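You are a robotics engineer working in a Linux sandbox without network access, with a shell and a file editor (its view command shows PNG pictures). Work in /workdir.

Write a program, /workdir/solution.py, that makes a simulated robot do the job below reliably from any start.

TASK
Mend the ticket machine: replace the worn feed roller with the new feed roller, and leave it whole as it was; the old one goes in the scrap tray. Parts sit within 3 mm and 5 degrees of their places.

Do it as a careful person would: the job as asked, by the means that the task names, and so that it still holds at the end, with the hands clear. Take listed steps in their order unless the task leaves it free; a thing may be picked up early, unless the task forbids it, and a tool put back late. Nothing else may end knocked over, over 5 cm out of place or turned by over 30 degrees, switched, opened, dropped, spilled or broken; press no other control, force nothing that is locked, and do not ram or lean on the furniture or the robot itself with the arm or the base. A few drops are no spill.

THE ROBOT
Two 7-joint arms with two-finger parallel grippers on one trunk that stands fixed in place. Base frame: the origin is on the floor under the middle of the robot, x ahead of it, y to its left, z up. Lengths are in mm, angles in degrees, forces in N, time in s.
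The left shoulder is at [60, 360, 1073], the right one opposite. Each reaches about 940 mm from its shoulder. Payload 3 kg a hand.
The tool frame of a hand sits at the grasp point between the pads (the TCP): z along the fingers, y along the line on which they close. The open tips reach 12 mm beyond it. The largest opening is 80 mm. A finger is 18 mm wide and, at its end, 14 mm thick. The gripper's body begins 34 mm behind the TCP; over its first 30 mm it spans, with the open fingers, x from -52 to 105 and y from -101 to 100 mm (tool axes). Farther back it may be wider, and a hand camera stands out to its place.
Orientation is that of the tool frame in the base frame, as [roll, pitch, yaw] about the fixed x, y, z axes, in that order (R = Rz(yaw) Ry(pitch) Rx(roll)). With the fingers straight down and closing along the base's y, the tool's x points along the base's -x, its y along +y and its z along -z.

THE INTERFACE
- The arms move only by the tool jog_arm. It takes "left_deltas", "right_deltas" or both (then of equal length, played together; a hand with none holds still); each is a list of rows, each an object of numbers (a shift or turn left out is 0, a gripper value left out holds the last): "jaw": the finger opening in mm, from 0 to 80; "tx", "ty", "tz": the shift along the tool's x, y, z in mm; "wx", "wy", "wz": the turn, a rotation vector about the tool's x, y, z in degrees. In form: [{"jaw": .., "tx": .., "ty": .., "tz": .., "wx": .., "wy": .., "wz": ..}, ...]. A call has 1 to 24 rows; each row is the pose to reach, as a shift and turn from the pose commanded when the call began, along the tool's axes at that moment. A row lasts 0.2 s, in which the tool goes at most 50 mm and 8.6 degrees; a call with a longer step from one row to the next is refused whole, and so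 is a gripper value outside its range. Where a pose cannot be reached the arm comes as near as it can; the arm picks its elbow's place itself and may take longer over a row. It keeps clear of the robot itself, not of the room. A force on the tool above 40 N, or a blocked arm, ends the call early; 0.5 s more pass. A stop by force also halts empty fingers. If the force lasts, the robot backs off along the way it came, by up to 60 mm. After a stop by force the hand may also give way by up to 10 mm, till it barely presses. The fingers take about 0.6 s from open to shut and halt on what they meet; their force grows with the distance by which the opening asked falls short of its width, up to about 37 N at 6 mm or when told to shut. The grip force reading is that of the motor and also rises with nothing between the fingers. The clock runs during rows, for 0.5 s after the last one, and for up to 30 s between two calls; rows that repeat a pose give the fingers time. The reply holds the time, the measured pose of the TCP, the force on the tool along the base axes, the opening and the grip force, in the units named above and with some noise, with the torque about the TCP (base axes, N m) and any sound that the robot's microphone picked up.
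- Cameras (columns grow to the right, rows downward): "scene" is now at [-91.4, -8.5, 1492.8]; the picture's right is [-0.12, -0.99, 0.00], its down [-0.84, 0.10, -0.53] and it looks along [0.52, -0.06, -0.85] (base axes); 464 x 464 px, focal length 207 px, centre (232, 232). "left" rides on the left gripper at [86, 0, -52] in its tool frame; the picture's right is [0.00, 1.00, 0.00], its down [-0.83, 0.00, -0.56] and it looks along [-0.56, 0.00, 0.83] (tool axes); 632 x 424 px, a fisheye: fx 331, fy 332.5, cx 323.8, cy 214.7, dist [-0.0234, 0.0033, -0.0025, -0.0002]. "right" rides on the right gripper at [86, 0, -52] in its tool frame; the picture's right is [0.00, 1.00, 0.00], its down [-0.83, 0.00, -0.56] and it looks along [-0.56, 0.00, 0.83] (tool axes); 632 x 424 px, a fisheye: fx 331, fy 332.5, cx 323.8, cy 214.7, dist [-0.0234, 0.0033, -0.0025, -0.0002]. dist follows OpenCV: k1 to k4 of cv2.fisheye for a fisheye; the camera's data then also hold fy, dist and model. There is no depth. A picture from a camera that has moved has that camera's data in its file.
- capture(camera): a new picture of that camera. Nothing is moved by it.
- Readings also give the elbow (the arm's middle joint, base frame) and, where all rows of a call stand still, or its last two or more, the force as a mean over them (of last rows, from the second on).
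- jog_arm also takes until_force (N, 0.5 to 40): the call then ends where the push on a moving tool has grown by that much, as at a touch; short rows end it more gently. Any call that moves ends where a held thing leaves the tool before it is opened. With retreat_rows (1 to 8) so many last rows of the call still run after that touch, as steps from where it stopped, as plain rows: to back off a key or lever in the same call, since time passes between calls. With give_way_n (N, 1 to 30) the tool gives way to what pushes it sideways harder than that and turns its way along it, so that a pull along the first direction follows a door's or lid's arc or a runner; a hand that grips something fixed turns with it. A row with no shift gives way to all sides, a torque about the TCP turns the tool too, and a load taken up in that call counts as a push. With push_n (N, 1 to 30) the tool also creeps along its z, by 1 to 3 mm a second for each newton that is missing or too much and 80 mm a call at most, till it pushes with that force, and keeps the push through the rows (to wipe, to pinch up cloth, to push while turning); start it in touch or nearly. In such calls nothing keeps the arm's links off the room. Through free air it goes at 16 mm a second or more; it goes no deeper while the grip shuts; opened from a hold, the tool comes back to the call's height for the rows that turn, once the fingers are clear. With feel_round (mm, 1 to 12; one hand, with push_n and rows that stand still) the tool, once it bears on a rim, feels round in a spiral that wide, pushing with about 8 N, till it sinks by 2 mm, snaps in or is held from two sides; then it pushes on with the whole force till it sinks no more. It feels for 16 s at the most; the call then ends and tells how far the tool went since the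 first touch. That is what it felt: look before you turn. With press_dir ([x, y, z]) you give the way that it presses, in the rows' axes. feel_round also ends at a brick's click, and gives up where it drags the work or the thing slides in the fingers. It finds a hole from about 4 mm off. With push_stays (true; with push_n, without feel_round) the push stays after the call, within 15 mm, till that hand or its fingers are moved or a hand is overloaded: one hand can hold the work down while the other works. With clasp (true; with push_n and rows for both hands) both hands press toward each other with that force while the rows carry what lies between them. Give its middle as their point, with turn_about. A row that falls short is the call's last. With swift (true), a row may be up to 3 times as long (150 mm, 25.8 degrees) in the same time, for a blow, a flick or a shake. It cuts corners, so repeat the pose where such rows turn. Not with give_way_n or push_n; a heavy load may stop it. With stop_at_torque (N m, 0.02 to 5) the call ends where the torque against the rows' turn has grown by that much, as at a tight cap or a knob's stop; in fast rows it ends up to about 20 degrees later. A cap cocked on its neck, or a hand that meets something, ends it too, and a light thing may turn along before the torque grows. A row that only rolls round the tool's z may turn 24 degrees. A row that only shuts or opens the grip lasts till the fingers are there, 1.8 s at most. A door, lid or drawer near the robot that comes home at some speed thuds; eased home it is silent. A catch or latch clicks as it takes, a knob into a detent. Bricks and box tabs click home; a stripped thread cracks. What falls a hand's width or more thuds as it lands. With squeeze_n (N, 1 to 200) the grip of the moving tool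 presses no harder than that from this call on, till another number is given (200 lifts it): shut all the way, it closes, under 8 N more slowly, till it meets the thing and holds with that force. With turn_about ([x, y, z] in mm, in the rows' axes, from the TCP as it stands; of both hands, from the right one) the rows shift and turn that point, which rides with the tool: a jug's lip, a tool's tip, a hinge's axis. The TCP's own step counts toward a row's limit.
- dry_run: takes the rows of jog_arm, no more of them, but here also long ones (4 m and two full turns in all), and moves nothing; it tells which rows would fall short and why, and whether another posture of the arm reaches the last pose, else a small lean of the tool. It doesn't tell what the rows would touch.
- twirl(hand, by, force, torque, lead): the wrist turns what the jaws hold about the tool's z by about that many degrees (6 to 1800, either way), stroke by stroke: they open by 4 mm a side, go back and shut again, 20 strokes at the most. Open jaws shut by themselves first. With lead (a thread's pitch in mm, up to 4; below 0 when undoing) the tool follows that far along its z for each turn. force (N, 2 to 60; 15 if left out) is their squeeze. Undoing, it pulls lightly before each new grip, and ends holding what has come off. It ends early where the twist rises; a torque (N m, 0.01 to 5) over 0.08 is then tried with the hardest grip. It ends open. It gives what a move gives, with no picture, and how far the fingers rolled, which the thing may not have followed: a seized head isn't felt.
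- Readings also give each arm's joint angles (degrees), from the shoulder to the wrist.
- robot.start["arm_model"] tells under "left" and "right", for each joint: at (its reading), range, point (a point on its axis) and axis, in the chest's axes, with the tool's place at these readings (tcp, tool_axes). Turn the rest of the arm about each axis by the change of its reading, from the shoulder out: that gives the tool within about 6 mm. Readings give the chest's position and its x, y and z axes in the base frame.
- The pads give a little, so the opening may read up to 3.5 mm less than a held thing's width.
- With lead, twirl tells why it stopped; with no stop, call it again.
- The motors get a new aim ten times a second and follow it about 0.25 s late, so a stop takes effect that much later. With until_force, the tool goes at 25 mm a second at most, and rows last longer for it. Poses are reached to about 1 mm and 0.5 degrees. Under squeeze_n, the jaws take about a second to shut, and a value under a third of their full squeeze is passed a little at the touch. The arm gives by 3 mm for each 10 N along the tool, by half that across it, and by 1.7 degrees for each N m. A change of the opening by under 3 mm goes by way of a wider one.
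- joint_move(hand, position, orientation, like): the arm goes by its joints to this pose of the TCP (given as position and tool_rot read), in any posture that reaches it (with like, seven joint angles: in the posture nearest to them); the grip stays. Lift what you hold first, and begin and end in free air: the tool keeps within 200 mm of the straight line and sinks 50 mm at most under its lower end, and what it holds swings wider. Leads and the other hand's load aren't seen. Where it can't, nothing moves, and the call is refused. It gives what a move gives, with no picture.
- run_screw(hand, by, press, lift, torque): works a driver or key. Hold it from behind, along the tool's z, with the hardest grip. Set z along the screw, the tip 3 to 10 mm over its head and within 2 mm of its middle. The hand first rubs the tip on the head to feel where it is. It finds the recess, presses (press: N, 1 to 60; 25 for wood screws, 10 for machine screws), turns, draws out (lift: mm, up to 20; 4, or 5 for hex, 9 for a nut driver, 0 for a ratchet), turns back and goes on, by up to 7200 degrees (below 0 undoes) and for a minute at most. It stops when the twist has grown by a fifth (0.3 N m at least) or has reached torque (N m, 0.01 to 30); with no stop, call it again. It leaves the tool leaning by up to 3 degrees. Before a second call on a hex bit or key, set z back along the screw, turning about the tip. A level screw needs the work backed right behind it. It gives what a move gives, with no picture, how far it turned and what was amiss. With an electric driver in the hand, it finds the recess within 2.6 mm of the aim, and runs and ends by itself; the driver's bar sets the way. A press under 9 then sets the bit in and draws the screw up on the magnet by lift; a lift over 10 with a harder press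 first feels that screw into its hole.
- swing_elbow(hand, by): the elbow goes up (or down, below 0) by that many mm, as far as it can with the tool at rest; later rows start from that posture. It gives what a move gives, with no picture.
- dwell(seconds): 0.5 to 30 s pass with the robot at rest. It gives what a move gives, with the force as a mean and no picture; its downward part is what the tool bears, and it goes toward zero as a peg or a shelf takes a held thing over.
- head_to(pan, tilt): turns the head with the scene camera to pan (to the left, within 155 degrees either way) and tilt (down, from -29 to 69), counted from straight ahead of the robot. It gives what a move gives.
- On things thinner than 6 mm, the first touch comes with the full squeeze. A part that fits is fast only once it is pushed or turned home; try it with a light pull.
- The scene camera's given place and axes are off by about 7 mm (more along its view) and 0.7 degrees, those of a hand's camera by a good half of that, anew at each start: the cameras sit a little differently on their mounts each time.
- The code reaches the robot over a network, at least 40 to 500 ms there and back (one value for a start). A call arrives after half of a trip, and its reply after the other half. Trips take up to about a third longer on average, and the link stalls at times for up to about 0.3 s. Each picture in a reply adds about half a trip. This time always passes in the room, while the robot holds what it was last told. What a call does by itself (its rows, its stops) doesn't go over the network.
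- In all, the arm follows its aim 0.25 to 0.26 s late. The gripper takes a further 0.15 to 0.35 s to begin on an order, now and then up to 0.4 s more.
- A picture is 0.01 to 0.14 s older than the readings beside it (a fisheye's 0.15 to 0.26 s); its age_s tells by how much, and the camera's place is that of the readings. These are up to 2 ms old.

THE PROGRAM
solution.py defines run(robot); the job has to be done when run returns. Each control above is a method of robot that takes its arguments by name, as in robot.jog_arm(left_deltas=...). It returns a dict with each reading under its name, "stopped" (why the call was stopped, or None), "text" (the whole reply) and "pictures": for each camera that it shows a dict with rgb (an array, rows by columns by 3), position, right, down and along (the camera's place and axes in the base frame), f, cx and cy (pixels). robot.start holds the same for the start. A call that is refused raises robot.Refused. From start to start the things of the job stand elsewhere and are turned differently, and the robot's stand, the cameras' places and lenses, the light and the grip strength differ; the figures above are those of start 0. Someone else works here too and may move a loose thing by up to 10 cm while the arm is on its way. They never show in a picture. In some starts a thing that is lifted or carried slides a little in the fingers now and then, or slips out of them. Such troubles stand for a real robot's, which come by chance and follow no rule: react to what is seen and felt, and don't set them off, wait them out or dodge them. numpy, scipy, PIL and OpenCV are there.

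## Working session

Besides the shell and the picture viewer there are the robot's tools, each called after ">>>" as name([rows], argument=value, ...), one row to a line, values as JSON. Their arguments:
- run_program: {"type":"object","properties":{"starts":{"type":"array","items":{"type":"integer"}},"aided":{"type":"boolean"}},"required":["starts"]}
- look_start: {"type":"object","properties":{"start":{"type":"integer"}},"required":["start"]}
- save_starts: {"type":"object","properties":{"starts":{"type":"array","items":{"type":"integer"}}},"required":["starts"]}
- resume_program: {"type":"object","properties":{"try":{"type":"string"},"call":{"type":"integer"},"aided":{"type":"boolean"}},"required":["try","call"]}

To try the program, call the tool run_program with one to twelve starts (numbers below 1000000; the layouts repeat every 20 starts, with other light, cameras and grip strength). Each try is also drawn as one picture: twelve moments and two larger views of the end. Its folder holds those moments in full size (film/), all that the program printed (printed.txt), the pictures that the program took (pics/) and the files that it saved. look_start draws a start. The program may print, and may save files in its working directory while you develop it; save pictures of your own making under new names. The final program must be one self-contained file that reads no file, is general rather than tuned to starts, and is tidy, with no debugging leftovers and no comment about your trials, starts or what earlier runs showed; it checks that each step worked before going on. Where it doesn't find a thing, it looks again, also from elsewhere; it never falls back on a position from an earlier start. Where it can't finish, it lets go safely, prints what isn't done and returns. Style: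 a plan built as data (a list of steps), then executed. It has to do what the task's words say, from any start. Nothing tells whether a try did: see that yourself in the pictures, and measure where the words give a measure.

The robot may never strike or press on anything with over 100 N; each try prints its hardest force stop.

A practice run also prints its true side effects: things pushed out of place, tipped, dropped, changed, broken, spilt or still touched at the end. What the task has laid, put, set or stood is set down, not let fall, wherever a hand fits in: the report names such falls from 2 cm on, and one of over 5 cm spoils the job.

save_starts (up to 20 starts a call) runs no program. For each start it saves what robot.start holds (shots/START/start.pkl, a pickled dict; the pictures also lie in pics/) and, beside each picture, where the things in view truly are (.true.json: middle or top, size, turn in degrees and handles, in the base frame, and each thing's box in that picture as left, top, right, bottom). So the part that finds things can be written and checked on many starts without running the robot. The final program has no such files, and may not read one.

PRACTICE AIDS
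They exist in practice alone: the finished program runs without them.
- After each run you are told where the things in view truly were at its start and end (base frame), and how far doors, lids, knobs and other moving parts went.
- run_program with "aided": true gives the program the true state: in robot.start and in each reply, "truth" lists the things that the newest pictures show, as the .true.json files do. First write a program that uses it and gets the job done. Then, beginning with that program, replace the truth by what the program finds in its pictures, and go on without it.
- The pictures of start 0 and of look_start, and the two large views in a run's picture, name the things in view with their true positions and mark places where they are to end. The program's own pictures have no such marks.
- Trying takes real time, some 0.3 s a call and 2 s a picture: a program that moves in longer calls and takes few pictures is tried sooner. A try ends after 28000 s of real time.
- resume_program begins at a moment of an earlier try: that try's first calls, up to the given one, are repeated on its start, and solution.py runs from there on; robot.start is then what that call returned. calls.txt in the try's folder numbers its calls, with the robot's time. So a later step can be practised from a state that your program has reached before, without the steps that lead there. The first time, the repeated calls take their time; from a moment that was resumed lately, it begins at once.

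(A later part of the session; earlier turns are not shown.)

```bash
cd /workdir && cat src/c_hand.py src/d_things.py
```

```text
# ---------------------------------------------------------------- the hand

YAW_RANGE = (-245.0, 55.0)      # of the left hand with its fingers down


class Setback(Exception):
    """An attempt went wrong, but another may work."""


class Stuck(Exception):
    """A step can't be done."""


def hand_yaw(tool):
    """The tool's heading, counted within the wrist's range."""
    middle = np.mean(YAW_RANGE)
    return middle + wrap(heading(tool) - middle)


def between(start, end, share):
    """A tool pose part of the way from one to another, turning the way that the wrist can."""
    def split(tool):
        yaw = hand_yaw(tool)
        return np.r_[tool[:3, 3], to_vector(turn('z', -yaw) @ tool @ DOWN)[3:], yaw]

    values = (1 - share) * split(start) + share * split(end)
    return pose(values[:3]) @ turn('z', values[6]) @ from_vector(np.r_[0, 0, 0, values[3:6]]) @ DOWN


def stages(start, end, length, angle):
    """Tool poses from one to another, no farther apart than that length and angle."""
    halfway = to_vector(inv(start) @ between(start, end, 0.5))
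    count = int(2 * max(norm(halfway[:3]) / length, norm(halfway[3:]) / angle)) + 1
    return [between(start, end, (k + 1) / count) for k in range(count)]


class Hand:
    def __init__(self, robot, side):
        self.robot, self.side, self.reply = robot, side, robot.start
        self.aim, self.sound = self.pose, ''
        self.mount = inv(self.pose) @ camera_pose(robot.start['pictures'][side])

    def reading(self, name):
        return self.reply[f'{self.side}_{name}']

    @property
    def pose(self):
        axes = Rotation.from_euler('xyz', self.reading('tool_rot'), degrees=True).as_matrix()
        return pose(self.reading('position'), axes)

    @property
    def gap(self):
        return self.reading('finger_gap')

    def play(self, poses, jaw=None, **options):
        """One call through the poses. Tells whether it ran to its end."""
        rows = [dict(zip(('tx', 'ty', 'tz', 'wx', 'wy', 'wz'), to_vector(inv(self.aim) @ tool).tolist()))
                for tool in poses]
        if jaw is not None:
            rows[0]['jaw'] = jaw
        self.reply = self.robot.jog_arm(**{f'{self.side}_deltas': rows}, **options)
        ended, self.sound = not self.reply['stopped'], str(self.reply.get('heard') or self.sound)
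        log('   jog', len(rows), jaw, options, 't', self.reply['time'], 'at', self.pose[:3, 3], round(hand_yaw(self.pose), 1), 'err', to_vector(inv(poses[-1]) @ self.pose), 'F', self.reading('force'), 'gap', self.gap, self.reply['stopped'] or '', self.reply.get('heard', ''))  #DBG
        # The next rows start from the last aim, which the arm misses a little: half of that is made up for.
        self.aim = between(poses[-1], self.pose, 0.5) if ended and 'push_n' not in options else self.pose
        return ended

    def move(self, *waypoints, step=45.0, jaw=None, **options):
        """Goes straight through the waypoints and rests there. Tells whether it got there."""
        poses = [tool for start, end in zip((self.aim, *waypoints), waypoints)
                 for tool in stages(start, end, step, 7.5)]
        poses.append(poses[-1])
        return all(self.play(poses[k:k + 20], jaw, **options) for k in range(0, len(poses), 20))

    def set_jaw(self, jaw):
        self.play([self.aim] * 4, jaw)

    def push_down(self, force, **options):
        self.play([self.aim] * 6, push_n=force, press_dir=(-self.aim[2, :3]).tolist(), **options)

    def look(self):
        reply = self.robot.capture(camera=self.side)
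        self.count = getattr(self, 'count', -1) + 1  #DBG
        pickle.dump({**self.reply, **reply, 'mount': self.mount}, open(f'v{self.count:02d}.pkl', 'wb')); log('   view', self.count)  #DBG
        self.truth = reply.get('truth', [])  #DBG
        return View(reply['pictures'][self.side], self.pose, self.mount, [(hand_solids(self.gap), self.pose)])

    def viewpoint(self, target, yaw, pitch, distance):
        """The tool pose from which the camera looks at the target, down at that pitch and from that distance."""
        camera = pose(target) @ turn('z', yaw) @ turn('y', pitch - CAMERA_PITCH) @ DOWN @ pose(axes=self.mount[:3, :3])
        return camera @ shift(z=-distance) @ inv(self.mount)


# ---------------------------------------------------------------- what is known of the things

LYING = (5, 5, 0, 0, 0, 3)          # spreads of a guess: of a thing on a known level,
ANYHOW = (5, 5, 5, 6, 6, 6)         # of one that may lie in any way,
GRIPPED = (4, 0.5, 3, 1, 6, 1)      # and, in the tool's axes, of one between the fingers


class Thing:
    """Something with a shape and a pose. It may ride on a holder: the machine or the hand."""
    yaws, heights, stances, spread = range(-90, 90, 6), (0,), (np.eye(4),), LYING

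    def __init__(self, name, solids, pattern=None, outline=None):
        self.name, self.solids, self.pattern, self.outline = name, solids, pattern, outline or solids
        self.holder, self.local = None, None

    @property
    def pose(self):
        return self.local if self.holder is None else self.holder.pose @ self.local

    @property
    def place(self):
        return self.pose[:3, 3]

    def put(self, frame, holder=None):
        self.holder, self.local = holder, frame if holder is None else inv(holder.pose) @ frame


class Machine(Thing):
    yaws, heights = range(-45, 46, 5), (AXLE_HEIGHT,)


# A part offers its grips as (tool pose, cost, width), and its ways of lying or sitting as (pose, cost).

class Clip(Thing):
    yaws, heights, spread = range(0, 180, 15), range(10, 80, 10), ANYHOW
    stances = (np.eye(4), turn('x', 90), *(turn('z', yaw) @ turn('y', 90) for yaw in (0, 45, 90, 135)))

    def __init__(self, side):
        super().__init__(f'{side} clip', CLIP, CLIP_PATTERN)
        self.side, self.seat = side, SEATS[side]

    def grips(self):
        """Across its length if possible. A tipped clip is gripped askew, so that the hand can stand it up."""
        top, grips = self.pose[:3, 2], []
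        tilts, backs = ((0, -10, 10), (5.5, 8)) if lean(top) < 20 else (range(-45, 46, 5), (5.5, 8, 11))
        for k, sign, tilt, back in itertools.product((0, 1), (1, -1), tilts, backs):
            if abs(self.pose[2, k]) < 0.5:
                tool = upright(self.place, sign * self.pose[:3, k]) @ turn('y', tilt) @ DOWN @ shift(z=-back)
                askew = np.degrees(np.arccos(np.clip(-tool[:3, 2] @ top, -1, 1)))
                grips.append((tool, 8 * k + 0.25 * askew + 1.2 * back, 2 * CLIP_SIZE[k]))
        return grips

    def in_seat(self):
        return [(self.seat @ turn('z', yaw), 0) for yaw in (0, 180)]

    def lying(self):
        """Upright, or else rolled about the line on which the fingers close."""
        axis = self.local[1, :3]
        return [(from_vector(np.r_[0, 0, 0, angle * axis]), 0.3 * abs(angle) + 15 * (25 < abs(angle) < 70))
                for angle in range(-120, 121, 5)]


class Roller(Thing):
    yaws, heights, spread = range(0, 360, 6), (8, 19, 30, 40, 50, 60), ANYHOW
    stances = tuple(turn('z', yaw) @ turn('x', slope) for yaw in (0, 180) for slope in (0, -12, 12))
    seat = np.eye(4)

    def grips(self):
        """Round the rubber, if possible with the camera over the gear."""
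        frame = upright(self.place, self.pose[:3, 1])
        return [(frame @ shift(y=along) @ turn('y', tilt) @ turn('z', yaw) @ DOWN @ shift(z=-5),
                 0.04 * abs(along) + 6 * (yaw > 0), 2 * ROLLER_RADIUS)
                for along in (0, 8, 16, 24, -12, -24) for tilt in range(-21, 22, 3) for yaw in (-90, 90)]

    def lying(self):
        return [(turn('y', roll), 0) for roll in range(0, 360, 3)]

    in_seat = lying
```

```bash
cd /workdir && cat src/e_job.py
```

```text
# ---------------------------------------------------------------- the job

USUAL_DESK = 780.0      # a first guess at the desk's height
HOVER = 40.0            # how far short of a grip the hand stops to look
ATTEMPTS = 7


class Job:
    def __init__(self, robot):
        self.robot, self.hand = robot, Hand(robot, 'left')
        self.machine, self.cradle = Machine('ticket machine', MACHINE), Thing('cradle', CRADLE)
        self.tray = Thing('scrap tray', TRAY, TRAY_PATTERN, TRAY_OUTLINE)
        self.clips = [Clip(side) for side in SEATS]
        self.worn = Roller('worn roller', WORN_ROLLER, roller_pattern('tan'))
        self.new = Roller('new roller', NEW_ROLLER, roller_pattern('dark'))
        self.things = [self.machine, self.cradle, self.tray, *self.clips, self.worn, self.new]
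        self.desk, self.desk_views = USUAL_DESK, []
        self.opening, self.blocked = 80.0, []

    def thing(self, name):
        return next(thing for thing in self.things if thing.name == name)

    def riders(self, holder):
        return [thing for thing in self.things if thing.holder is holder]

    def scene(self, *without):
        return [(thing.solids, thing.pose) for thing in self.things if thing.local is not None and thing not in without]

    def tell(self, thing):  #DBG
        key = 'clip' if 'clip' in thing.name else thing.name.replace('roller', 'feed')  #DBG
        mid = apply(thing.pose, {'ticket machine': (35, 0, -7), 'scrap tray': (0, 0, 11)}.get(thing.name, (0, 5 * isinstance(thing, Roller), 0)))  #DBG
        t = sorted((t for t in self.hand.truth if key in t['name'] and 'centre' in t), key=lambda t: norm(t['centre'] - mid))  #DBG
        return f"{thing.name} {mid.round(1)} yaw {heading(thing.pose):.1f} lean {lean(thing.pose[:3, 1 if isinstance(thing, Roller) else 2]):.0f}" + (f" TRUE off {(mid - t[0]['centre']).round(1)} yaw {t[0]['yaw']} tilt {t[0]['tilt']}" if t else '')  #DBG

    # ------------------------------------------------------------ moving

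    def obstacles(self, *without):
        desk = Box((-3000, -3000, 0), (3000, 3000, self.desk))
        return [*self.scene(*self.riders(self.hand), *without), ([desk], np.eye(4))]

    def check_hold(self):
        for part in self.riders(self.hand):
            if self.hand.gap < 10:
                part.put(part.pose)
                raise Setback(f'the {part.name} is not in the fingers')

    def move(self, *waypoints, **options):
        """A move that must reach its end."""
        ended = self.hand.move(*waypoints, **options)
        self.check_hold()
        miss = to_vector(inv(waypoints[-1]) @ self.hand.pose)
        if not ended or norm(miss[:3]) > 6 or norm(miss[3:]) > 3:
            self.blocked.append(waypoints[-1])
            raise Setback('the hand did not get where it should')

    def travel(self, goal, jaw=None):
        """Takes the hand to the goal, rising over what is in the way."""
        load = [apply(part.local, skin(part.solids)) for part in self.riders(self.hand)]
        body = np.vstack([skin([*hand_solids(jaw or self.hand.gap), CAMERA_BODY]), *load])
        obstacles, margin = self.obstacles(), 9 if load else 15
        line = [self.hand.aim, *stages(self.hand.aim, goal, 20 if load else 35, 7)]
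        rises = [next(rise for rise in itertools.count(0, 6)
                      if clearances(apply(shift(z=rise) @ tool, body), obstacles).min() > margin) for tool in line]
        rises = maximum_filter(rises, 3)
        self.move(*(shift(z=rise) @ tool for rise, tool in zip(rises, line)), goal, jaw=jaw)

    def roomiest(self, choices, *without, most_lean=47):
        """The best of (tool pose, cost, opening) choices, and how near the hand then comes to anything."""
        obstacles, best = self.obstacles(*without), (np.inf, None, -np.inf)
        bodies = {opening: skin([*hand_solids(opening), CAMERA_BODY]) for opening in {c[2] for c in choices}}
        for choice in sorted(choices, key=lambda choice: choice[1] + 0.04 * lean(-choice[0][:3, 2])):
            tool, cost, opening = choice
            tilt, yaw = lean(-tool[:3, 2]), hand_yaw(tool)
            misses = [to_vector(inv(tool) @ other) for other in self.blocked]
            cost += 0.04 * tilt + 0.004 * abs(yaw + 80) + 6 * sum(norm(m[:3]) < 60 and norm(m[3:]) < 8 for m in misses)
            if cost < best[0] and tilt < most_lean and YAW_RANGE[0] < yaw < YAW_RANGE[1]:
                room = clearances(apply(tool, bodies[opening]), obstacles)
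                cost += np.sum(np.maximum(5 - room, 0) ** 2 / 8 + 10 * np.maximum(0.5 - room, 0))
                best = min(best, (cost, choice, room.min()), key=lambda rated: rated[0])
        log('  roomiest', round(best[0], 1), round(best[2], 1), best[1] and (round(lean(-best[1][0][:3, 2])), round(hand_yaw(best[1][0])), best[1][2]))  #DBG
        return best[1:]

    # ------------------------------------------------------------ looking

    def look_at(self, target, yaw, pitch, distance):
        self.travel(self.hand.viewpoint(target, yaw, pitch, distance), jaw=None if self.riders(self.hand) else 80)
        return self.hand.look()

    def look_over(self, x, y):
        """Two views of the desk from high up."""
        return [self.look_at((x, y + aside, self.desk), 0, 90, 330) for aside in (-75, 75)]

    def look_round(self, target, yaw=0):
        """Three close views: from above, from the front and from the left."""
        distance = np.clip(245 - (target[2] - self.desk), 190, 235)
        return [self.look_at(target, yaw + side, pitch, distance) for side, pitch in ((0, 90), (0, 42), (-90, 58))]

    def fitted(self, thing, views, guess, spread, **options):
        """The pose of the thing, with all that rides on it, as fitted to the views, and the share that fits."""
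        riders = self.riders(thing)
        solids = [*thing.outline, *(solid.moved(*part.local[:3, 3]) for part in riders for solid in part.outline)]
        return fit(views, solids, guess, spread, self.scene(thing, *riders), **options)

    def confirm(self, thing, views, spread=LYING, **options):
        """Whether the thing shows about where it is thought to be. If so, its pose is brought up to date."""
        frame, share = self.fitted(thing, views, thing.pose, spread, **options)
        change = to_vector(inv(thing.pose) @ frame)  #DBG
        if share > 0.45:
            thing.put(frame, thing.holder)
        log('  measure', round(share, 2), 'change', change, self.tell(thing))  #DBG
        return share > 0.45

    def spot(self, thing, views, near, radius, heights=None):
        """Searches the views for the thing. If it shows, its pose is set."""
        pattern = thing.pattern or machine_pattern([clip.side for clip in self.clips if clip.holder is thing])
        heights = [self.desk + height for height in thing.heights] if heights is None else heights
        others = self.scene(thing, *self.riders(thing))
        matches = search(views, pattern, near, radius, thing.yaws, heights, others, 3.0 if radius > 50 else 2.0)
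        fits = [(*self.fitted(thing, views, guess @ stance, thing.spread, reaches=(12, 8, 4, 2, 2)), score)
                for score, guess in matches if score > 0.6 * matches[0][0] for stance in thing.stances]
        frame, share, score = max(fits, key=lambda f: f[1] + 0.5 * f[2], default=(None, 0, 0))
        if share < 0.45:
            log('  ! spot failed', thing.name, [(round(f[1], 2), round(float(f[2]), 2)) for f in fits])  #DBG
            return False
        if isinstance(thing, Clip):
            top, bottom = (hollowness(views, frame, side, others) for side in (1, -1))
            log('  ! hollow', top, bottom)  #DBG
            if (0.15 if top is None else top) > (0.15 if bottom is None else bottom):
                frame = frame @ turn('x', 180)
        thing.put(frame)
        log('  ! spot', round(share, 2), round(float(score), 2), self.tell(thing), np.array([f[1] for f in fits]))  #DBG
        return True

    def find(self, thing, near):
        """Looks for the thing round a place, then farther out, and measures it from close by."""
        for aside in ((0, 0), (60, 190), (0, -190), (-130, 40), (0, 380)):
            x, y = near[:2] + aside
            views = self.look_over(x, y)
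            self.desk_views = [*self.desk_views[-2:], *views]
            for other in (self.machine, self.tray):
                if other is not thing and other.local is not None and not self.confirm(other, views):
                    self.spot(other, views, other.place, 120)
            if self.spot(thing, views, (x, y), 170):
                heights = thing.place[2] + np.array([-8, 0, 8] if thing.spread is ANYHOW else [0])
                if self.spot(thing, self.look_round(thing.place), thing.place, 18, heights):
                    return
        raise Stuck(f'the {thing.name} cannot be found')

    def approach(self, thing, goal, jaw=None):
        """Goes to a tool pose given in the thing's frame and makes sure that the thing is still there."""
        for _ in range(4):
            self.travel(thing.pose @ goal, jaw)
            view, before = self.hand.look(), thing.pose
            self.check_grip(view)
            if self.confirm(thing, [view]):
                return
            self.find(thing, thing.place)
            if np.abs(to_vector(inv(before) @ thing.pose)).max() > 3:
                raise Setback(f'the {thing.name} has moved')
            self.travel(thing.pose @ goal, jaw)
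            return

    def check_grip(self, view):
        """Measures how a held part lies in the fingers, where it may have slid."""
        for part in self.riders(self.hand):
            tool = self.hand.pose
            shifts = [np.eye(4), *(tool @ shift(x, 0, z) @ turn('y', angle) @ inv(tool)
                                   for x, z, angle in ((6, 0, 0), (-6, 0, 0), (0, 5, 0), (0, 0, 14), (0, 0, -14)))]
            fits = [self.fitted(part, [view], slide @ part.pose, GRIPPED, axes=tool[:3, :3]) for slide in shifts]
            frame, share = max(fits, key=lambda f: f[1] + 0.1 * (f is fits[0]))
            change = to_vector(part.local @ inv(part.pose) @ frame @ inv(part.local))  #DBG
            if share > 0.3:
                part.put(frame, self.hand)
            log('  measure', round(share, 2), 'change', change, 'held', self.tell(part))  #DBG

    def free_place(self):
        """A patch of bare desk, well away from the edge, the machine and anything unknown."""
        cell, origin = 4.0, self.machine.place
        grid = plan_grid(origin + (0, 200, 0), 300, self.desk, cell)
        wood = np.max([flatten([view], ['wood'], grid)['wood'] for view in self.desk_views], 0) > 0.3
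        zenith = origin + (0, 0, 1e5)
        covers = cast(zenith, unit(grid.reshape(-1, 3) - zenith), self.scene(*self.riders(self.hand)))[0]
        covered = np.isfinite(covers).reshape(wood.shape)
        harmless = wood | maximum_filter(covered, 13) | (grid[..., 0] < origin[0])
        harmless = cv2.morphologyEx(np.uint8(harmless), cv2.MORPH_CLOSE, np.ones((5, 5)))
        room, elbow_room = (cell * cv2.distanceTransform(np.uint8(mask), cv2.DIST_L2, 5)
                            for mask in (wood & ~covered, harmless))
        distance = norm(grid - apply(self.machine.pose, (35, 0, -AXLE_HEIGHT)), axis=-1)
        cost = 0.5 * distance + 10 * np.maximum(70 - room, 0) + 4 * np.maximum(125 - elbow_room, 0)
        cost[(room < 35) | (distance < 190)] = np.inf
        best = np.unravel_index(np.argmin(cost), cost.shape)
        log('  free place', grid[best], room[best], elbow_room[best])  #DBG
        if np.isinf(cost[best]):
            raise Stuck('there is no free place on the desk')
        return grid[best]

    # ------------------------------------------------------------ handling

    def pick(self, part):
        grips = [(tool, cost, round(width + (16 if width > 20 else 8))) for tool, cost, width in part.grips()]
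        choice, _ = self.roomiest(grips, part)
        if choice is None:
            raise Stuck(f'the {part.name} cannot be gripped')
        base = part.holder or part
        grip, self.opening = inv(base.pose) @ choice[0], choice[2]
        self.approach(base, grip @ shift(z=-HOVER), self.opening)
        self.move(base.pose @ grip @ shift(z=-20), step=20, until_force=8)
        self.move(base.pose @ grip, step=4, until_force=8)
        self.hand.set_jaw(0)
        part.put(part.pose, self.hand)
        self.check_hold()
        self.move(shift(z=8) @ self.hand.aim, shift(z=24) @ self.hand.aim, step=4)
        self.check_grip(self.hand.look())

    def holding(self, goals, most_lean=47):
        """The best of (pose, cost) goals for the held part, and the room that it leaves the opened hand."""
        part, = self.riders(self.hand)
        choice, room = self.roomiest([(goal @ inv(part.local), cost, self.opening) for goal, cost in goals], most_lean=most_lean)
        return None if choice is None else choice[0] @ part.local, room

    def release(self, part):
        self.hand.set_jaw(self.opening)
        part.put(part.pose)
        self.move(self.hand.aim @ shift(z=-HOVER), step=12)

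    def lower(self, part, goal):
        """Lowers the held part onto what is under it, and lets go."""
        tool = goal @ inv(part.local)
        if self.hand.move(shift(z=5) @ tool, step=5, until_force=3):
            self.hand.move(shift(z=-5) @ tool, step=0.7, until_force=2)
        self.check_hold()
        log('  down', round(part.place[2] - goal[2, 3], 1))  #DBG
        if part.place[2] - goal[2, 3] > 8:
            self.blocked.append(tool)
            raise Setback(f'the {part.name} met something on its way down')
        self.release(part)
        if not self.confirm(part, [self.hand.look()], (4, 4, 1, 2, 2, 4)):
            self.find(part, part.place)

    def lay_on_desk(self, part):
        place, points, goals = self.free_place(), skin(part.solids), []
        for yaw, (way, cost) in itertools.product((0, 45, 90, -45, 180, 225, 270, 135), part.lying()):
            frame = turn('z', yaw) @ way
            goals.append((pose(place - (0, 0, apply(frame, points)[:, 2].min())) @ frame, cost + 3 * (yaw > 90 and isinstance(part, Roller))))
        goal, _ = self.holding(goals)
        self.travel(shift(z=25) @ goal @ inv(part.local))
        self.check_grip(self.hand.look())
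        self.lower(part, goal)

    def lay_in_tray(self, part):
        middle = shift(0, -5, TRAY_FLOOR + ROLLER_RADIUS)
        goal, _ = self.holding([(self.tray.pose @ turn('z', yaw) @ middle @ way, cost)
                                for yaw in (0, 180) for way, cost in part.lying()])
        way = inv(self.tray.pose) @ goal
        self.approach(self.tray, shift(z=30) @ way @ inv(part.local))
        self.lower(part, self.tray.pose @ way)

    def fit_in(self, part):
        goal, room = self.holding([(self.machine.pose @ way, cost) for way, cost in part.in_seat()], most_lean=18)
        if room < 0.5:      # gripped the wrong way for this
            return self.lay_on_desk(part)
        way = inv(self.machine.pose) @ goal
        self.approach(self.machine, shift(z=30) @ way @ inv(part.local))
        goal = self.machine.pose @ way
        tool, is_clip = goal @ inv(part.local), isinstance(part, Clip)
        self.move(shift(z=10 if is_clip else 19) @ tool, step=5, until_force=6)
        self.hand.sound = ''
        self.hand.move(shift(z=-3) @ tool, step=2, until_force=3)
        self.check_hold()
        log('  after touch', apply(inv(self.machine.pose), part.place) - way[:3, 3])  #DBG
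        if part.place[2] - goal[2, 3] > 2.5:
            self.hand.push_down(8, feel_round=3)
        else:
            self.hand.push_down(8)
        self.check_hold()
        log('  after feel', apply(inv(self.machine.pose), part.place) - way[:3, 3])  #DBG
        if part.place[2] - goal[2, 3] > 3:
            raise Setback(f'the {part.name} did not go home')
        self.release(part)
        if is_clip and not self.hand.sound.endswith('snap'):
            self.press_home(part)
        self.check_seat(part, [self.hand.look()])

    def press_home(self, clip):
        """Presses on the clip with the shut finger tips."""
        log('  ! press', self.hand.sound)  #DBG
        tool = pose(clip.place + (0, 0, CLIP_SIZE[2] + 12), self.hand.aim[:3, :3])
        self.move(shift(z=8) @ tool, jaw=0)
        self.hand.move(shift(z=-4) @ tool, step=1.5, until_force=3)
        self.hand.push_down(9)
        self.move(shift(z=24) @ self.hand.aim, step=8)
        log('  ! pressed', self.hand.sound)  #DBG

    def check_seat(self, part, views):
        """Makes the part one with the machine if it shows in its seat; else measures where it is."""
        part.put(self.machine.pose @ part.seat, self.machine)
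        self.confirm(self.machine, views)
        frame, share = self.fitted(part, views, part.pose, (1, 1, 5, 3, 3, 2), axes=self.machine.pose[:3, :3])
        offset = to_vector(inv(part.pose) @ frame)
        log('  seat', round(share, 2), offset, self.tell(part))  #DBG
        if share < 0.45 or np.abs(offset).max() > 2.5:
            log('  ! not seated?', round(share, 2), offset)  #DBG
            part.put(part.pose)
            self.find(part, part.place)
            if self.near_seat(part):
                part.put(self.machine.pose @ part.seat, self.machine)

    # ------------------------------------------------------------ where parts are to end

    def near_seat(self, part):
        local = inv(self.machine.pose @ part.seat) @ part.pose
        slope = lean(local[:3, 2]) if isinstance(part, Clip) else lean(local[[0, 2, 1], 1])
        return norm(local[:3, 3]) < 2.5 and slope < 4

    def on_desk(self, part):
        return part.holder is None and part.place[2] < self.desk + 18 and norm(part.place - self.machine.place) > 150

    def in_tray(self, part):
        ends = apply(inv(self.tray.pose) @ part.pose, [(0, -55, 0), (0, 65, 0)])
        return part.holder is None and np.all(np.abs(ends) < (30, 79, TRAY_FLOOR + ROLLER_RADIUS + 5))

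    def in_machine(self, part):
        return part.holder is self.machine

    # ------------------------------------------------------------ the steps

    def survey(self):
        """Finds the machine, the new roller and the tray, and how the hand's camera sits on its mount."""
        Hand(self.robot, 'right').move(shift(400, -520, 1150) @ DOWN)
        picture, pattern = self.robot.start['pictures']['scene'], machine_pattern(SEATS)
        view, heights = View(picture, np.eye(4), camera_pose(picture)), [USUAL_DESK + AXLE_HEIGHT]
        matches = search([view], pattern, (480, 0), 400, range(-30, 31, 10), heights, cell=4)
        for x, y in [*(guess[:2, 3] for _, guess in matches[:1]), (450, -150), (450, 150), (450, -400)]:
            self.desk_views = self.look_over(x + 20, y + 185)
            matches = search(self.desk_views[:1], pattern, (x, y), 200, Machine.yaws, heights)
            if matches and matches[0][0] > 0.6 and self.calibrate(matches[0][1]):
                break
        else:
            raise Stuck('the ticket machine cannot be found')
        beside = self.machine.place + (30, 150, 0)
        for thing, height in ((self.tray, 0), (self.new, CRADLE_HEIGHT)):
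            if not self.spot(thing, self.desk_views, beside, 200, [self.desk + height]):
                self.find(thing, beside)
        if abs(self.new.place[2] - self.desk - CRADLE_HEIGHT) < 5:
            self.new.put(shift(*self.new.place[:2], self.desk + CRADLE_HEIGHT) @ turn('z', heading(self.new.pose)))
            self.confirm(self.new, self.desk_views)
            self.cradle.put(self.new.pose)

    def calibrate(self, guess):
        self.machine.put(guess)
        for part in (*self.clips, self.worn):
            part.put(guess @ part.seat, self.machine)
        views = [self.desk_views[0], *self.look_round(guess[:3, 3], heading(guess))]
        if not self.confirm(self.machine, views, (8, 8, 8, 0, 0, 5), reaches=(14, 8, 4, 2, 2), calibrate=True):
            return False
        self.hand.mount = self.desk_views[1].mount = views[0].mount
        self.desk = self.machine.place[2] - AXLE_HEIGHT
        return True

    def bring(self, name, where):
        """Brings a part to the desk, the tray or the machine, and tries again till it is seen to be there."""
        part = self.thing(name)
        put, is_there = {'desk': (self.lay_on_desk, self.on_desk), 'tray': (self.lay_in_tray, self.in_tray),
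                         'machine': (self.fit_in, self.in_machine)}[where]
        self.blocked, upset = [], False
        for _ in range(ATTEMPTS):
            try:
                if upset:
                    self.recover(part)
                    upset = False
                if is_there(part):
                    return
                if part.holder is not self.hand:
                    self.pick(part)
                put(part)
            except Setback as setback:
                log('  ! setback', setback)  #DBG
                print(f'{setback}: trying again')
                upset = True
        if upset or not is_there(part):
            raise Stuck(f'the {name} did not get to the {where}')

    def recover(self, part):
        """Gets the hand clear, and looks where the part is unless it is still held."""
        if part.holder is self.hand:
            return self.move(shift(z=20) @ self.hand.aim, step=5)
        self.hand.move(self.hand.aim @ shift(z=-HOVER), step=12)
        self.find(part.holder or part, part.place)

    def inspect(self):
        self.look_round(self.machine.place, heading(self.machine.pose))
        self.look_over(*self.tray.place[:2])


PLAN = [
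    ('survey the desk', Job.survey),
    ('take the gear side clip off', Job.bring, 'gear side clip', 'desk'),
    ('take the far side clip off', Job.bring, 'far side clip', 'desk'),
    ('lay the worn roller in the scrap tray', Job.bring, 'worn roller', 'tray'),
    ('fit the new roller', Job.bring, 'new roller', 'machine'),
    ('put the far side clip back', Job.bring, 'far side clip', 'machine'),
    ('put the gear side clip back', Job.bring, 'gear side clip', 'machine'),
    ('inspect the work', Job.inspect),
]


def run(robot):
    job = Job(robot)
    for number, (title, action, *arguments) in enumerate(PLAN):
        log(title)  #DBG
        try:
            action(job, *arguments)
        except (Stuck, Setback, robot.Refused) as trouble:
            log('  ! STUCK', trouble)  #DBG
            print(f'Stopped: {trouble}. Not done: {"; ".join(step[0] for step in PLAN[number:])}.')
            return
    print('Done: the new roller is clipped in, and the worn one is in the scrap tray.')
```

View /workdir/start0/pics/000_scene.png

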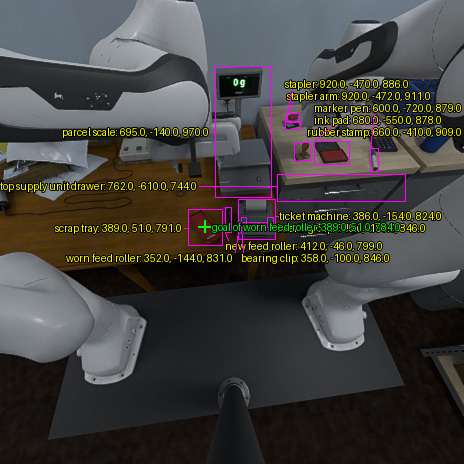

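```bash
cd /workdir && ls runs runs/013* | head -80; cat digest.py sh.sh dev.py t8.py; cat runs/013_start8/printed.txt | head; 
```

```text
runs:
002_start4
003_start4
004_start4
005_start4
006_start4
007_start4
008_start0
008_start1
008_start12
008_start16
008_start17
008_start18
008_start19
008_start2
008_start3
008_start5
008_start8
008_start9
009_start0
010_start1
010_start2
010_start3
010_start4
010_start5
010_start6
010_start7
010_start8
011_start10
011_start11
011_start12
011_start13
011_start14
011_start15
011_start16
011_start17
011_start18
011_start19
011_start9
012_start3
013_start12
013_start13
013_start8
013_start9

runs/013_start12:
calls.txt
film
film.png
log.txt
pics
printed.txt
solution.py
v00.pkl
v01.pkl
v02.pkl
v03.pkl
v04.pkl
v05.pkl
v06.pkl
v07.pkl
v08.pkl
v09.pkl
v10.pkl
v11.pkl
v12.pkl
v13.pkl
v14.pkl
v15.pkl
v16.pkl
v17.pkl
v18.pkl
v19.pkl
v20.pkl
v21.pkl
v22.pkl
v23.pkl
v24.pkl
v25.pkl
v26.pkl
import sys,re,glob,numpy as np
for d in sorted(sum((glob.glob('runs/'+a+'*') for a in sys.argv[1:]),[]),key=lambda d:(d[:8],int(d.split('start')[1]))):
    print('==',d); view=0
    try: L=open(d+'/log.txt').read().split('\n')
    except Exception: continue
    for l in L:
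        if l.startswith('   view'): view=int(l.split()[1]); continue
        show=False
        if l.startswith('  measure'):
            sh=float(l.split()[1]); m=re.search(r'TRUE off \[(.*?)\]',l); c=re.search(r'change \[(.*?)\]',l)
            off=np.array(m.group(1).split(),float) if m else np.zeros(3); ch=np.array(c.group(1).split(),float)
            show=sh<0.5 or abs(off).max()>2.8 or (abs(ch).max()>3.5 and view>5)
        elif l.startswith('   jog'):
            m=re.search(r'gap (\S+) (.*)',l); rest=m.group(2)
            show=('stopped' in rest and 'as much as was asked' not in rest and 'it sank and bears' not in rest) or 'thud' in rest
            if show: l=l[:40]+' ... '+l[l.index(' F '):]
        elif l.startswith(('  after','  roomiest','  in hand','  free','  down','  seat')): show=False
        elif l.startswith('  !'): show=view>4 or 'fail' in l
        if show: print(f'v{view}',re.sub(r' +',' ',l)[:210])
#!/bin/bash
awk "/view $2\$/,/view $3\$/" /workdir/runs/$1/log.txt | tr -s ' ' | sed "s/(left hand): the force on the tool changed.*asked/touch/; s/; the commanded pose is now the measured one//; s/; the commanded pose now lies on.*got//; s/err \[[^]]*\]//; s/'press_dir': \[[^]]*\]//; s/\[np.float.*//" | cut -c1-${4:-200}
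import json,glob,sys,time
exec(open('/workdir/src/a_shapes.py').read()+open('/workdir/src/b_vision.py').read())
def rpose(r): return pose(r['left_position'],Rotation.from_euler('xyz',r['left_tool_rot'],degrees=True).as_matrix())
def ld(f,mount=None):
    r=pickle.load(open(f,'rb')); p=r['pictures']['left']; T=rpose(r)
    if mount is None: mount=r.get('mount',inv(T)@camera_pose(p))
    v=View(p,T,mount,[(hand_solids(r['left_finger_gap']),T)]); v.r=r; return v
def truth(r,name): return [t for t in r['truth'] if name in t['name']]
def draw(v,scene,sc=2,box=None):
    im=(255*(v.rgb[:,:,::-1]/255.)**0.6).astype(np.uint8); im=cv2.resize(im,None,fx=sc,fy=sc,interpolation=cv2.INTER_CUBIC)
    for k,(solids,T) in enumerate(scene):
        m=match_outline(v,solids,T,scene[:k]+scene[k+1:],2)
        for u,w,t in zip(v.project(apply(T,m[:,:3])),m[:,3:5],m[:,7]):
            cv2.circle(im,tuple(np.round(((u+.5)*sc-.5)*16).astype(int)),18,(0,255,255) if t>0 and norm(u-w)<1.3 else (0,0,255),-1,cv2.LINE_AA,4)
    if box: im=im[box[1]*sc:box[3]*sc,box[0]*sc:box[2]*sc]
    return im
def grid(ims,cols,out='a.png'):
    while len(ims)%cols: ims.append(ims[0]*0)
    cv2.imwrite(out,np.vstack([np.hstack(ims[i:i+cols]) for i in range(0,len(ims),cols)]))
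def ph(T): return np.r_[T[:3,3],heading(T)].round(1)
CAMERA = pose((86.4, 0, -52.3), [[0, -0.827, -0.5622], [1, 0, 0], [0, -0.5622, 0.827]])
from dev import *
import re
S={'new':[],'worn':[],'clip':[]}
for d in glob.glob('runs/01[01]_*'):
    if re.search('011_start(9|12|13)$',d): continue
    for k,ids in (('new',(19,20)),('worn',(15,16)),('clip',(11,25))):
        for i in ids:
            v=ld(f'{d}/v{i:02d}.pkl'); T=v.carrier
            t=min(truth(v.r,{'new':'new feed','worn':'worn feed','clip':'clip'}[k]),key=lambda t:norm(t['centre']-T[:3,3]))
            P=upright(t['centre'],T[:3,0])
            if k!='clip': P=P@shift(0,-5)
            S[k].append((v,P))
def ev(k,solids,tag):
    R=[]
    for v,P in S[k]:
        F,q=fit([v],solids,P,(4,.5,3,1,6,1),axes=v.carrier[:3,:3]); R.append([*to_vector(inv(P)@F)[:4],q])
    R=np.array(R); print(k,tag,R.mean(0),R.std(0))
def rol(r,look,gr=7.7,g0=60,g1=65,cr=5,c1=43.2,L=38.8): return [Cylinder(-L,L,r,look),Cylinder(39,c1,cr,'white'),Cylinder(-c1,-39,cr,'white'),Cylinder(-55,g0,3),Cylinder(g0,g1,gr,'white')]
if __name__=='__main__':
  for kw in [{},dict(gr=7.9),dict(gr=8.1),dict(gr=7.5),dict(g0=59.5,g1=64.5),dict(g0=60,g1=64.5),dict(g0=59.5,g1=65),dict(cr=4.8),dict(c1=43),dict(L=38.4)]: ev('new',rol(8.4,'rubber',**kw),kw)
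  for r in (8.2,8.5): ev('new',rol(r,'rubber'),r)
  for r in (8,8.2,8.4): ev('worn',rol(r,'any'),r)
  for sz,b in [((16.4,8.4,10),1.6),((16.3,8.3,10),1.6),((16.3,8.4,9.8),1.6),((16.4,8.2,9.8),1.6),((16.4,8.4,10),2),((16.4,8.4,10),1.2)]: ev('clip',[Box(-np.array(sz),sz,'green',b)],(sz,b))
Done: the new roller is clipped in, and the worn one is in the scrap tray.
```

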